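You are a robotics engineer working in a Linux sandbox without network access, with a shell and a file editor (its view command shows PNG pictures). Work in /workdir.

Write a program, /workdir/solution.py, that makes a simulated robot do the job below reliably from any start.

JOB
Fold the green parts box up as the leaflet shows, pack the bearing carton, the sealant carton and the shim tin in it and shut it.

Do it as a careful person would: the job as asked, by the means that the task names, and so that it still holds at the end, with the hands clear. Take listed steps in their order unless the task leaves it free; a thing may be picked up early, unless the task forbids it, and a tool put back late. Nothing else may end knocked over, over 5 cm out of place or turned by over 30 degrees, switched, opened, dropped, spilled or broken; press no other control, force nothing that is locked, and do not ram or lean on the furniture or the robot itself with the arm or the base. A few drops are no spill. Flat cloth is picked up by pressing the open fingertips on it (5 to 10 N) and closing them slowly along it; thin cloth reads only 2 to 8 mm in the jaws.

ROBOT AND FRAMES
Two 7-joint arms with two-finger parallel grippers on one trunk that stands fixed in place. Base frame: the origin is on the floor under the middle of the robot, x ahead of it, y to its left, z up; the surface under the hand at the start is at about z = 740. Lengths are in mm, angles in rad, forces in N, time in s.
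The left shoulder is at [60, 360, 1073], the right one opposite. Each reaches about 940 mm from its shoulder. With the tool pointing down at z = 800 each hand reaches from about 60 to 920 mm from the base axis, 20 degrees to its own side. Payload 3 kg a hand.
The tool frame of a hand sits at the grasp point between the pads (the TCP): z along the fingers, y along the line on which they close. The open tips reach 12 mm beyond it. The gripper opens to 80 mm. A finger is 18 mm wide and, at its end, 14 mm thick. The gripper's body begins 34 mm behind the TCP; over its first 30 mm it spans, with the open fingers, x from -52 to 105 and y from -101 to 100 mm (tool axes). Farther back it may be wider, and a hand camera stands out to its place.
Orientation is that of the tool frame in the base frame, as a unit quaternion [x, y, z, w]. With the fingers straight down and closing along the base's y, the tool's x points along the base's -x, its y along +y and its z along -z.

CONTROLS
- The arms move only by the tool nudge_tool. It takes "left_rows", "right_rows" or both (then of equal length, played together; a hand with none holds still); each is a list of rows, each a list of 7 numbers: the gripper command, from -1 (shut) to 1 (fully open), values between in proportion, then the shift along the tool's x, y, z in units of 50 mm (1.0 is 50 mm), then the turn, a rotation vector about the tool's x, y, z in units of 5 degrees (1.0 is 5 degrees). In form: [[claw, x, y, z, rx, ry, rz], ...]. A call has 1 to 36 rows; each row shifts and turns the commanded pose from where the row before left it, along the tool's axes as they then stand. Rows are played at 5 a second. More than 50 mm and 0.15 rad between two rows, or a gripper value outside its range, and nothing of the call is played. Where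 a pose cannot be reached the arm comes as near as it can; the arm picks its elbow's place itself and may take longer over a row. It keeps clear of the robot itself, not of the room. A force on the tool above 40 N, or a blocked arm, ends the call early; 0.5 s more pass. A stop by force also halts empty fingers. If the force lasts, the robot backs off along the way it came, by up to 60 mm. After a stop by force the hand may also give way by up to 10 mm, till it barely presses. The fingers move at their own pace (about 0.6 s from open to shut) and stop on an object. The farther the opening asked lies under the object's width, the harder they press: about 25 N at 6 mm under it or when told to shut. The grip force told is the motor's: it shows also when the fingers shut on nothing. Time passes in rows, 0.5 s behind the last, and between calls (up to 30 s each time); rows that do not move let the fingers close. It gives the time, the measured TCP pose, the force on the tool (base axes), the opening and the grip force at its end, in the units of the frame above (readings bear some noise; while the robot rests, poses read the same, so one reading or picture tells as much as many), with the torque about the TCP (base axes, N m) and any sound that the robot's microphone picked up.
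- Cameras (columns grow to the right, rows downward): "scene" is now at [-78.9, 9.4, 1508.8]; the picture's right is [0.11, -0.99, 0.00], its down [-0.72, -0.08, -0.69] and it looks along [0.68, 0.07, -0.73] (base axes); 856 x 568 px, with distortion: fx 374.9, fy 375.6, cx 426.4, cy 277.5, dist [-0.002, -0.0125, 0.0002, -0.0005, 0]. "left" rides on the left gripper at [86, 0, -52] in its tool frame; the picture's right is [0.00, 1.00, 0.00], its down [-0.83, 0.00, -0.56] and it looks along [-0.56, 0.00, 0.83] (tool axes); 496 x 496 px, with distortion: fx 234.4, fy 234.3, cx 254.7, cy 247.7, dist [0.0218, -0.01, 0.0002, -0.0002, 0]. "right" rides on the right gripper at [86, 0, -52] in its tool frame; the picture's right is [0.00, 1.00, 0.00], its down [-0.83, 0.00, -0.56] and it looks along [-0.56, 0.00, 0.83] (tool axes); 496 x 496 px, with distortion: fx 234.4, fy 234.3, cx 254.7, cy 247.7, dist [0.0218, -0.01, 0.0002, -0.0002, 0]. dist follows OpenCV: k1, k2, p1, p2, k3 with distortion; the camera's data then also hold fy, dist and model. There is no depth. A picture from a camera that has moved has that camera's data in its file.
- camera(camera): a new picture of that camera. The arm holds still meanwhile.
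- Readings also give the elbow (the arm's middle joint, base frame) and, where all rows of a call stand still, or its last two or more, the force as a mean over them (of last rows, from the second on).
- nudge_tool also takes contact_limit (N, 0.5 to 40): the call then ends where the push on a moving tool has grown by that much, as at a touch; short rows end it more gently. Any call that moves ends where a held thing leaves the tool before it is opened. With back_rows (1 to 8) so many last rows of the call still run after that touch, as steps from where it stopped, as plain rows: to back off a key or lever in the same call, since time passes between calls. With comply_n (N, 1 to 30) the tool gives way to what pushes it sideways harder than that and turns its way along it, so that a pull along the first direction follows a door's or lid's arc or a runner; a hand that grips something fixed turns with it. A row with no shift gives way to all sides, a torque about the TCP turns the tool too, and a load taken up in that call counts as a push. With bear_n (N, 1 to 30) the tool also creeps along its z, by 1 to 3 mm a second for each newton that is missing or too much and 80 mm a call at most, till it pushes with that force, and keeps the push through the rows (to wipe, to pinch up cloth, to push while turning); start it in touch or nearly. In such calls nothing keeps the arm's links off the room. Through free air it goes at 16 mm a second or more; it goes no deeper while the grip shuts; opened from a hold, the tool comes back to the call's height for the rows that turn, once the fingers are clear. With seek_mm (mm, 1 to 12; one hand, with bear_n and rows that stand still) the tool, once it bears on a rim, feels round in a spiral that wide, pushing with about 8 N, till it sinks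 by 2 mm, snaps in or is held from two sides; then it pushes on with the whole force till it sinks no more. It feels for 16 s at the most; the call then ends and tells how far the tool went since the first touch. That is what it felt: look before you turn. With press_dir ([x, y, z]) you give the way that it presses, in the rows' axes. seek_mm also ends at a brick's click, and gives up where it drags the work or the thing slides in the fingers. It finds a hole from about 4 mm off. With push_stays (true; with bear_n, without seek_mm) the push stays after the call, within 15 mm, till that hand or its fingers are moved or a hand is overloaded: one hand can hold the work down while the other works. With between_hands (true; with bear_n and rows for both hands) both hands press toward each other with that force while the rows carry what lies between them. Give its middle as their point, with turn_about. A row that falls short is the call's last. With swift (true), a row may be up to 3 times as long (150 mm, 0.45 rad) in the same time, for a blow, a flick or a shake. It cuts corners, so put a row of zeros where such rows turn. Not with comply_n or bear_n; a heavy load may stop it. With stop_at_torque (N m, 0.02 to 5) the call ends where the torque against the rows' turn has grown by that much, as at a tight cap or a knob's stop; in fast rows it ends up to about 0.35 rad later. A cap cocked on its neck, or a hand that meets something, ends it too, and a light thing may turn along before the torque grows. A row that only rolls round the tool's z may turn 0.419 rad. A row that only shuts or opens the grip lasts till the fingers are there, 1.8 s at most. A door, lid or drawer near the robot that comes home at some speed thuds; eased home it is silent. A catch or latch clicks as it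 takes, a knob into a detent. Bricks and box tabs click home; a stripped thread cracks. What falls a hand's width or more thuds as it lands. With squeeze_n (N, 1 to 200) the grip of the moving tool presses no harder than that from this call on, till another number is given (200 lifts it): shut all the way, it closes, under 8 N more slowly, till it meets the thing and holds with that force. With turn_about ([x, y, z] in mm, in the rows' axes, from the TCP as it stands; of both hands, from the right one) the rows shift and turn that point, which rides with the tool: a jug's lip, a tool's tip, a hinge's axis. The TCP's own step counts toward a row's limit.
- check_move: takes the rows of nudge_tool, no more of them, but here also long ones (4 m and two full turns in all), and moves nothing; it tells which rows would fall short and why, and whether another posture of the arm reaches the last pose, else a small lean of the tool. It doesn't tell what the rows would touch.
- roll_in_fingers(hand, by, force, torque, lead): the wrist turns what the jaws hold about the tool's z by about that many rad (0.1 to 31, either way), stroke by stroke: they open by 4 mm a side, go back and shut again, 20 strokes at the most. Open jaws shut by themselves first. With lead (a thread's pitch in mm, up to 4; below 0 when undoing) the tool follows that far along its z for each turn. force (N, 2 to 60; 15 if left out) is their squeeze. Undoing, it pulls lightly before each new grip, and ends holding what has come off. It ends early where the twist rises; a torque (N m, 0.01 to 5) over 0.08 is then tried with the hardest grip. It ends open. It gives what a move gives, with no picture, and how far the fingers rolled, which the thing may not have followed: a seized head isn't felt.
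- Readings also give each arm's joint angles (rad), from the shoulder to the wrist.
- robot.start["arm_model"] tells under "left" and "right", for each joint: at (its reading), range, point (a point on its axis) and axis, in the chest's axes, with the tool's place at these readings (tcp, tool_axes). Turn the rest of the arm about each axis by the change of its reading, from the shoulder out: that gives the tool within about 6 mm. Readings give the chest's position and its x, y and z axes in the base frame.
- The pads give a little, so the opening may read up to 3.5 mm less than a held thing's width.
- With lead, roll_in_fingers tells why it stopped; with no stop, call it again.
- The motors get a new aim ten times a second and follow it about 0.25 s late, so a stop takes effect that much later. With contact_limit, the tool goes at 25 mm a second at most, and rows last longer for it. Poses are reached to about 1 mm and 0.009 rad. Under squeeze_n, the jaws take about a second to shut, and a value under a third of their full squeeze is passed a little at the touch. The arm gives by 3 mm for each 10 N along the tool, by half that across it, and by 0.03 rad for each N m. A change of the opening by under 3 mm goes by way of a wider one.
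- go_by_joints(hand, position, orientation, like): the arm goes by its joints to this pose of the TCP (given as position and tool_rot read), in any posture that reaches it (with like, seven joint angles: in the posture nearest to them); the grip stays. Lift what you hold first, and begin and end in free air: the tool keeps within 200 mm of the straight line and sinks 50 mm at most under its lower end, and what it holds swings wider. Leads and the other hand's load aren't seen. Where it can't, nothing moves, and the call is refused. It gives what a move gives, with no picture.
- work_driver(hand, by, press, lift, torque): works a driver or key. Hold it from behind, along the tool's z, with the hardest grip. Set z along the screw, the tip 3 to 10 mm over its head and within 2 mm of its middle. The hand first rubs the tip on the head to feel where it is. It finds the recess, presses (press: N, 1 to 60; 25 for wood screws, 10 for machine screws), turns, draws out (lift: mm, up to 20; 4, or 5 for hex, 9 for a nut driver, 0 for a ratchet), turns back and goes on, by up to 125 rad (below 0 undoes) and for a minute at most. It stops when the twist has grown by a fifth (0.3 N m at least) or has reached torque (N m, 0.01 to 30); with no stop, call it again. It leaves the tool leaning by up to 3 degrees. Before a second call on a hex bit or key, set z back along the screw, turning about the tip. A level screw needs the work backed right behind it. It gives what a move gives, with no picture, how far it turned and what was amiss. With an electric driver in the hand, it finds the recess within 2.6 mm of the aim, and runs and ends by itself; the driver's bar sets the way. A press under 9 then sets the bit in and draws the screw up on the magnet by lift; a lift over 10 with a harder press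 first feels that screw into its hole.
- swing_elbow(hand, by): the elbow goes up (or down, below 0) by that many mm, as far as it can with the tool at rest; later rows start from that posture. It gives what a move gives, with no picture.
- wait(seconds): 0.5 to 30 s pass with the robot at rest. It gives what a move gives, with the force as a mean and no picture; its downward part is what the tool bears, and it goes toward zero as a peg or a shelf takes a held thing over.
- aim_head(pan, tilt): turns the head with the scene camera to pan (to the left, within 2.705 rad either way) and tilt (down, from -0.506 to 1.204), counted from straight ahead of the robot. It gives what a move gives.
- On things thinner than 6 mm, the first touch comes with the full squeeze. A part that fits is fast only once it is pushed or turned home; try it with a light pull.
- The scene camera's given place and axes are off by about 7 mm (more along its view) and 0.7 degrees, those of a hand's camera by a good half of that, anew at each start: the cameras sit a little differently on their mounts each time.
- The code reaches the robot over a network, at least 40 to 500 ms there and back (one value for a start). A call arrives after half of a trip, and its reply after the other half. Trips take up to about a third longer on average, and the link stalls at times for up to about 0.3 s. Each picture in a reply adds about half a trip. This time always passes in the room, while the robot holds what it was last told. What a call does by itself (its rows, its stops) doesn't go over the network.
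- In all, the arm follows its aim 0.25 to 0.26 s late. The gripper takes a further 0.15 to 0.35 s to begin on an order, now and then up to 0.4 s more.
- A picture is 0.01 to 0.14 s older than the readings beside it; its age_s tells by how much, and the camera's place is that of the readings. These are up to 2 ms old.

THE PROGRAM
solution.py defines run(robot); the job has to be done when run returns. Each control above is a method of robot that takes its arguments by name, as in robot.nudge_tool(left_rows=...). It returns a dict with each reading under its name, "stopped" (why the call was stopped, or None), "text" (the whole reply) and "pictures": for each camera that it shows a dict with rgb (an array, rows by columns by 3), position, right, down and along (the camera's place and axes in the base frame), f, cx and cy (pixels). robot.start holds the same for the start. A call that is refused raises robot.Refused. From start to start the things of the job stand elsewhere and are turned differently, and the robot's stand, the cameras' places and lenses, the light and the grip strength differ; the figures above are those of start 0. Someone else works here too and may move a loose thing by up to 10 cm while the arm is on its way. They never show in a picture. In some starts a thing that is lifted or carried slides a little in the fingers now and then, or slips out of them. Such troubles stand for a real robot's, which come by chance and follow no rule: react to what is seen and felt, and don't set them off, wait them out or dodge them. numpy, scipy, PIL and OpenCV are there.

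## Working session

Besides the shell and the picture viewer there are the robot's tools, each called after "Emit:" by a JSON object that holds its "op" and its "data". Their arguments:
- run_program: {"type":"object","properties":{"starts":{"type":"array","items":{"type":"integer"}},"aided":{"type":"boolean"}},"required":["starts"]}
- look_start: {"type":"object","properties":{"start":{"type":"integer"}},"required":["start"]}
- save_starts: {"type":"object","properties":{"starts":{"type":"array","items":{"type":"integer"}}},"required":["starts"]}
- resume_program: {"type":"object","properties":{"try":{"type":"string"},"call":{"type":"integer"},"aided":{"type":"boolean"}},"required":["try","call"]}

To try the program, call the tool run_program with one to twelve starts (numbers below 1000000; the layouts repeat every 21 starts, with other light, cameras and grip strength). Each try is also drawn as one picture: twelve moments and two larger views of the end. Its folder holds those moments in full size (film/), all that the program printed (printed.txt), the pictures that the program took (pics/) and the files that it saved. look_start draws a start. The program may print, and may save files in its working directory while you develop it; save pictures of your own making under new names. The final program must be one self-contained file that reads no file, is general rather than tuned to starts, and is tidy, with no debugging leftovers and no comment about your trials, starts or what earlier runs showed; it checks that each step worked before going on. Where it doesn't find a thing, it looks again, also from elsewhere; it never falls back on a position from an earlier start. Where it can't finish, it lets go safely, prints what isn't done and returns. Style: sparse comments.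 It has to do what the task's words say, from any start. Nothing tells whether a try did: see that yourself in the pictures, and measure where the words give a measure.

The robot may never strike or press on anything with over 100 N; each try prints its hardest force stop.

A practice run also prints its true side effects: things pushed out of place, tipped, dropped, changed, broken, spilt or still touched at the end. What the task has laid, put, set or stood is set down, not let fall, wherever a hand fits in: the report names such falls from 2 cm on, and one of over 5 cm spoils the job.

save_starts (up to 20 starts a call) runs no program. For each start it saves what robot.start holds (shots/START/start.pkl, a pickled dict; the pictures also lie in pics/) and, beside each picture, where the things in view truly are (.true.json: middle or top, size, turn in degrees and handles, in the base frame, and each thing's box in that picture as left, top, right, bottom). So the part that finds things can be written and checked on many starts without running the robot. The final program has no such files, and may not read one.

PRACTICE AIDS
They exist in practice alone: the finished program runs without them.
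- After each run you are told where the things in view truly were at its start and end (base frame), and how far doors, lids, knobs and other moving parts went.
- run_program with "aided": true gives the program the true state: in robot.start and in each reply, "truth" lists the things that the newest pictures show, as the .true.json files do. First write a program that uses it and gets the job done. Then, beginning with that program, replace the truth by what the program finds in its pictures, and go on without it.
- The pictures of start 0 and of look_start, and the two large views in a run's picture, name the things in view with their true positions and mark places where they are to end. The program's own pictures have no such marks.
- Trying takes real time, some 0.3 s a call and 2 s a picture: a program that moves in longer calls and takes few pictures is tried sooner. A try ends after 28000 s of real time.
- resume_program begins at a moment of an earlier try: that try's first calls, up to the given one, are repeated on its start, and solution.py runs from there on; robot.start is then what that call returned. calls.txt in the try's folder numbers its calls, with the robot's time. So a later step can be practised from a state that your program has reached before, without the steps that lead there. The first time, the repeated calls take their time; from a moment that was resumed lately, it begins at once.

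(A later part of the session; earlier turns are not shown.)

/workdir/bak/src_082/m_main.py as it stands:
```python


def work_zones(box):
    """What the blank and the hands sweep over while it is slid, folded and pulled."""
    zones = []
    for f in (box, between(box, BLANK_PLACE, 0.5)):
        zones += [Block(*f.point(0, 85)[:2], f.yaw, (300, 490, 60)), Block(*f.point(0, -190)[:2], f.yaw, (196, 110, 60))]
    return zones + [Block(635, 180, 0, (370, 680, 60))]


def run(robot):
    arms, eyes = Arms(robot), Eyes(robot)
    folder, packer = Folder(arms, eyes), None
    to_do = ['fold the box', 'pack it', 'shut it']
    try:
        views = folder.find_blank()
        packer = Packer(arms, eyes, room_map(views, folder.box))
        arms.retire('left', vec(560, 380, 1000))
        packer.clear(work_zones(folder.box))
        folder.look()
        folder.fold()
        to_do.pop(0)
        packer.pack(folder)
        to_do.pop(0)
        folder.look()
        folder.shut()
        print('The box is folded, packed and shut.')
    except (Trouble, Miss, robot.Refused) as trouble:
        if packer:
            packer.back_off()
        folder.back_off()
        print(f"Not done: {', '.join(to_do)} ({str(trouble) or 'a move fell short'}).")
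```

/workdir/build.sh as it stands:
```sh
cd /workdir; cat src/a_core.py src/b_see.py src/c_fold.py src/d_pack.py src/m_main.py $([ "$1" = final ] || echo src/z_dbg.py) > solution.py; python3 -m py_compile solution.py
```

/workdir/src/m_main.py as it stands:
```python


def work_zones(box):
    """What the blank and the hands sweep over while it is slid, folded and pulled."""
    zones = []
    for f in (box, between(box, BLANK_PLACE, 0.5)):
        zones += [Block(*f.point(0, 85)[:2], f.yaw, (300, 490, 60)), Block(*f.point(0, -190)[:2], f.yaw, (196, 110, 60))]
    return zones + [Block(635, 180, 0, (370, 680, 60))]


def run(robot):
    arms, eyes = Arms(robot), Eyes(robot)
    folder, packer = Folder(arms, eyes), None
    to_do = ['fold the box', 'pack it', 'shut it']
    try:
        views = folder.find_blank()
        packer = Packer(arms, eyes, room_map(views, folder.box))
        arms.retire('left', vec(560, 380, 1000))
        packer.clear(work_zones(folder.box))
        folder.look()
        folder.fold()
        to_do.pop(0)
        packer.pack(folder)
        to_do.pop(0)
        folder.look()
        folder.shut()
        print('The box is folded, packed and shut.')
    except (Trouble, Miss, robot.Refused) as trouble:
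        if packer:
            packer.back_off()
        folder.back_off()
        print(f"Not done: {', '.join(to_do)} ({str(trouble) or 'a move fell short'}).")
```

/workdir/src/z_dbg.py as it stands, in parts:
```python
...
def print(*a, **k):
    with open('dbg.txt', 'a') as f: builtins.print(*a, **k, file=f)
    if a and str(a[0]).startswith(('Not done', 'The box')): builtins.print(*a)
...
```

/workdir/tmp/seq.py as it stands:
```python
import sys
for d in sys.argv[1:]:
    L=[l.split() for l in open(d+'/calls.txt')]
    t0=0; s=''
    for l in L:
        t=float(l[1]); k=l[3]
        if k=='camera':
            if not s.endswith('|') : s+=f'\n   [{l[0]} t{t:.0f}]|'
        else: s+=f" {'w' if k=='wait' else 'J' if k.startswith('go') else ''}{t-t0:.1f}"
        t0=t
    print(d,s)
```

```bash
cd /workdir; cp bak/src_082/*.py src/; sh build.sh final; cmp solution.py bak/solution_final_083.py && echo same_as_tested; grep -c -E "truth|dbg|pickle|imwrite" solution.py
python3 - <<'E'
import glob,os,cv2,numpy as np
rows=[]
n=lambda s:int(os.path.basename(s).split('_')[0])
for d,k in (('083_start100',396),('083_start101',399),('084_start104',456),('084_start104',483),('084_start105',41),('084_start105',116),('084_start106',500),('084_start108',390),('084_start108',413)):
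    R=[f for f in sorted(glob.glob(f'runs/{d}/pics/*_right.png'),key=n) if n(f)<k][-9:]
    ids=[n(f) for f in R]; print(d,k,ids)
    g=[i for i in range(len(ids)-1) if ids[i+1]-ids[i]>5]
    i=g[-1] if g else 0
    ims=[cv2.resize(cv2.imread(f),(240,240)) for f in (R[i],R[-5])]
    cv2.putText(ims[0],f'{d[-3:]} {k}',(4,20),0,0.7,(0,255,255),2); rows.append(np.hstack(ims))
cv2.imwrite('tmp/re.png',np.vstack([np.hstack(rows[i:i+3]) for i in (0,3,6)]))
E
for s in 083_start100 083_start101 084_start106 084_start108; do python3 tmp/seq.py runs/$s | tail -22 | awk 'NF>6' ; echo; done; python3 tmp/seq.py runs/084_start105 | head -26 | awk 'NF>6'
```

```text
same_as_tested
0
083_start100 396 [363, 377, 379, 383, 386, 388, 390, 393, 395]
083_start101 399 [371, 375, 377, 387, 390, 392, 394, 396, 398]
084_start104 456 [417, 430, 432, 444, 447, 449, 451, 453, 455]
084_start104 483 [451, 453, 455, 471, 474, 476, 478, 480, 482]
084_start105 41 [10, 14, 19, 21, 30, 33, 35, 38, 40]
084_start105 116 [43, 59, 61, 77, 79, 94, 99, 110, 115]
084_start106 500 [459, 473, 475, 487, 491, 493, 495, 497, 499]
084_start108 390 [360, 363, 365, 378, 381, 383, 385, 387, 389]
084_start108 413 [387, 389, 392, 401, 404, 406, 408, 410, 412]
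   [211 t523]| 4.0 3.7 2.7 1.6 2.5 2.1 1.4 1.4 7.1 1.2 1.6 1.3 5.8 4.0 w7.7 3.5 1.2 1.3 1.7 4.2 4.0
   [234 t588]| 4.9 2.9 2.2 1.6 1.1 2.0 1.3 1.8 3.7
   [245 t610]| 4.1 3.9 1.5 2.6 2.0 2.2 1.4 7.1 1.2 1.5 1.1 5.8 3.7 w7.8 2.9 1.2 1.3 1.7 4.0 3.9
   [267 t671]| 2.9 3.8 1.8 2.5 2.0 1.4 1.4 7.2 1.1 1.6 1.2 5.8 2.6 w4.8 2.4 1.4 1.3 1.9 4.0 2.8
   [289 t726]| 4.2 2.5 1.6 2.4 2.6 1.8 1.9 1.6 5.4 w8.7 3.8 2.0 1.1 1.4 2.4 4.2
   [313 t789]| 2.2 2.2 2.0 1.6 1.6 1.5 3.9 3.0 1.8 1.3 1.7 3.8
   [346 t866]| 2.3 2.0 2.0 1.5 1.6 2.0 3.9 3.1 2.0 1.2 1.7 3.8
   [361 t898]| 1.9 2.2 1.9 1.6 1.2 2.7 2.7 2.9 2.2 1.1 1.8 3.8
   [377 t930]| 4.1 3.3 8.1 1.3 6.8 6.5 2.5 2.2 2.3 w10.7 4.4 2.4 4.2

   [225 t511]| 3.8 3.4 2.4 1.6 2.4 2.0 1.2 1.2 7.0 1.8 1.4 1.0 5.6 3.8 w7.6 2.6 1.0 1.2 1.4 3.8 3.8
   [248 t572]| 4.7 2.7 2.6 1.3 1.2 1.6 1.2 1.6 3.6
   [259 t592]| 3.8 3.7 1.4 2.4 2.0 1.2 1.5 7.0 1.0 1.4 1.0 5.6 3.6 w7.6 2.6 1.0 1.4 1.6 3.7 3.9
   [281 t650]| 2.7 3.8 1.4 2.4 2.0 1.2 1.3 7.0 1.0 1.4 1.0 5.6 2.6 w4.6 2.2 1.8 1.2 1.7 4.0 2.6
   [303 t702]| 4.8 1.8 1.4 2.0 2.4 2.4 1.8 1.4 5.2 w8.6 3.6 1.8 1.0 1.2 2.2 4.0
   [327 t761]| 1.7 1.7 0.8 2.2 2.2 1.0 2.2 4.0
   [351 t810]| 1.8 2.0 1.8 1.4 1.0 1.8 3.0 2.8 1.6 1.0 1.6 3.6
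   [366 t838]| 2.3 1.8 1.8 1.4 1.4 1.0 3.0 2.9 1.8 1.1 1.6 3.6
   [381 t866]| 1.7 1.8 1.8 1.4 1.0 2.6 2.4 2.9 1.8 1.0 1.6 3.6
   [397 t895]| 4.0 3.7 7.8 1.8 6.6 6.4 2.5 2.0 2.2 w10.6 3.4 2.2 4.0

   [294 t653]| 3.8 3.8 1.5 2.4 2.6 1.0 1.2 7.0 1.1 1.9 1.0 5.6 3.8 w7.6 2.6 1.0 1.3 2.1 4.4 3.8
   [316 t713]| 4.0 3.8 1.4 2.4 1.9 0.8 1.2 1.2 5.6 3.6 w7.6 2.6 1.8 1.3 2.2 3.8 3.8
   [335 t762]| 4.0 2.7 2.2 1.5 1.0 1.8 1.2 1.6 3.5
   [346 t782]| 2.6 3.8 1.4 2.4 1.8 1.2 1.2 7.0 1.8 2.1 1.0 5.6 2.6 w4.6 2.2 1.0 1.2 1.0 3.8 2.6
   [368 t833]| 4.8 2.3 1.4 2.0 2.4 1.6 1.8 1.4 5.2 w8.6 3.6 2.8 1.0 1.2 2.2 4.0
   [392 t893]| 1.8 2.0 1.8 1.4 1.4 1.8 3.0 2.8 1.8 1.0 1.6 3.6
   [407 t920]| 2.0 2.1 1.7 1.4 1.5 2.2 3.0 2.8 1.8 1.2 1.6 3.5
   [422 t949]| 1.9 1.8 2.0 1.4 1.0 3.7 2.0 1.0 3.0 3.7
   [448 t1004]| 2.2 2.0 2.0 1.4 1.4 1.0 2.4 2.7 1.9 1.0 1.5 3.7
   [464 t1034]| 3.9 3.0 7.8 1.0 6.6 6.3 2.5 2.0 2.2 w10.6 3.3 2.3 4.0

   [316 t733]| 1.9 2.0 2.4 1.4 0.9 1.2 2.0 1.0 2.1 3.8
   [342 t783]| 1.9 1.7 2.0 2.0 0.9 2.2 4.0
   [365 t829]| 1.9 1.8 1.7 1.4 1.0 2.3 3.1 2.8 2.2 0.9 1.6 3.6
   [380 t856]| 2.2 1.7 1.8 1.4 1.3 2.0 3.0 2.8 1.8 0.9 1.6 3.7
   [395 t885]| 1.8 1.8 1.7 1.4 0.9 3.2 2.5 2.9 1.7 1.0 1.5 3.6
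   [411 t914]| 4.0 3.0 7.8 1.0 6.6 6.3 2.4 1.9 2.2 w10.6 3.5 2.2 3.9

   [17 t29]| 2.0 2.1 2.0 2.1 1.2 2.7
   [35 t71]| 2.1 1.8 1.9 1.5 1.0 2.5 0.9 3.1 1.7 1.0 3.9
   [49 t96]| 2.3 1.9 2.0 1.5 1.1 2.4 0.9 3.0 1.7 1.0 3.7
   [63 t122]| 2.0 1.9 1.9 1.4 1.1 3.1 0.9 3.1 1.6 1.1 3.1
   [78 t151]| 3.2 1.1 1.6 3.7 1.3 1.3 2.4 1.9
   [92 t173]| 3.4 1.3 1.7 2.8 1.3 1.4 2.5 1.9
   [103 t190]| 3.9 3.8 1.4 2.5 2.0 1.1 1.3 7.0 1.3 1.5 1.2 5.8 3.9 w7.6 2.7 1.8 1.4 1.5 3.9 4.6
   [125 t251]| 4.7 3.6 1.7 2.5 2.0 1.3 1.2 7.1 2.0 1.5 1.2 5.7 3.9 w7.6 2.8 1.1 1.3 1.6 4.0 3.9
   [147 t312]| 5.3 1.9 1.5 2.4 2.6 6.8 w4.7 4.4 2.4 6.8 w4.7 3.7 1.2 4.6 2.1
   [164 t367]| 5.0 2.5 1.4 2.5 3.2 6.8 w4.6 6.1 2.5 6.8 w4.6 6.1 1.4 0.8 2.1 3.7
   [182 t428]| 3.7 3.7 1.5 2.5 2.0 1.1 1.2 7.1 1.5 2.4 1.3 5.7 2.7 2.5 1.3 0.9 3.8 2.7
```

View /workdir/tmp/re.png

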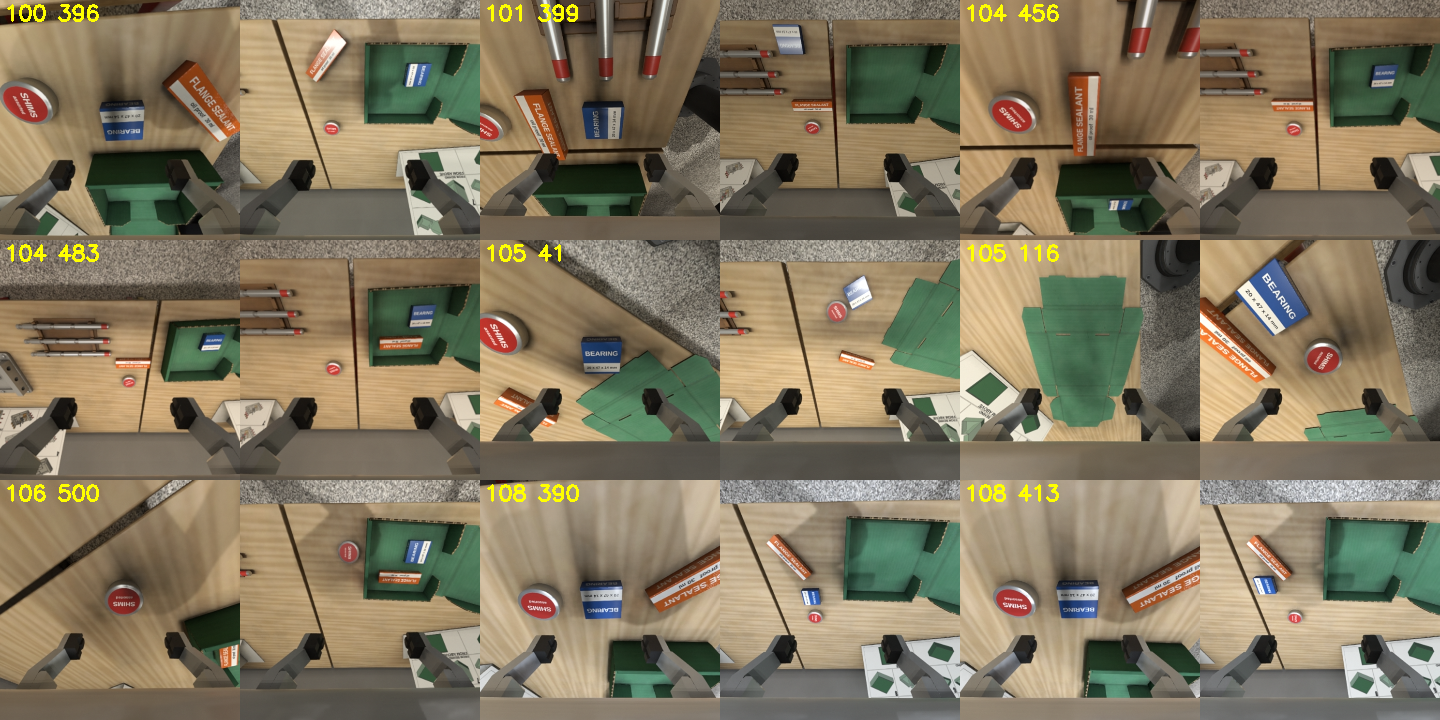

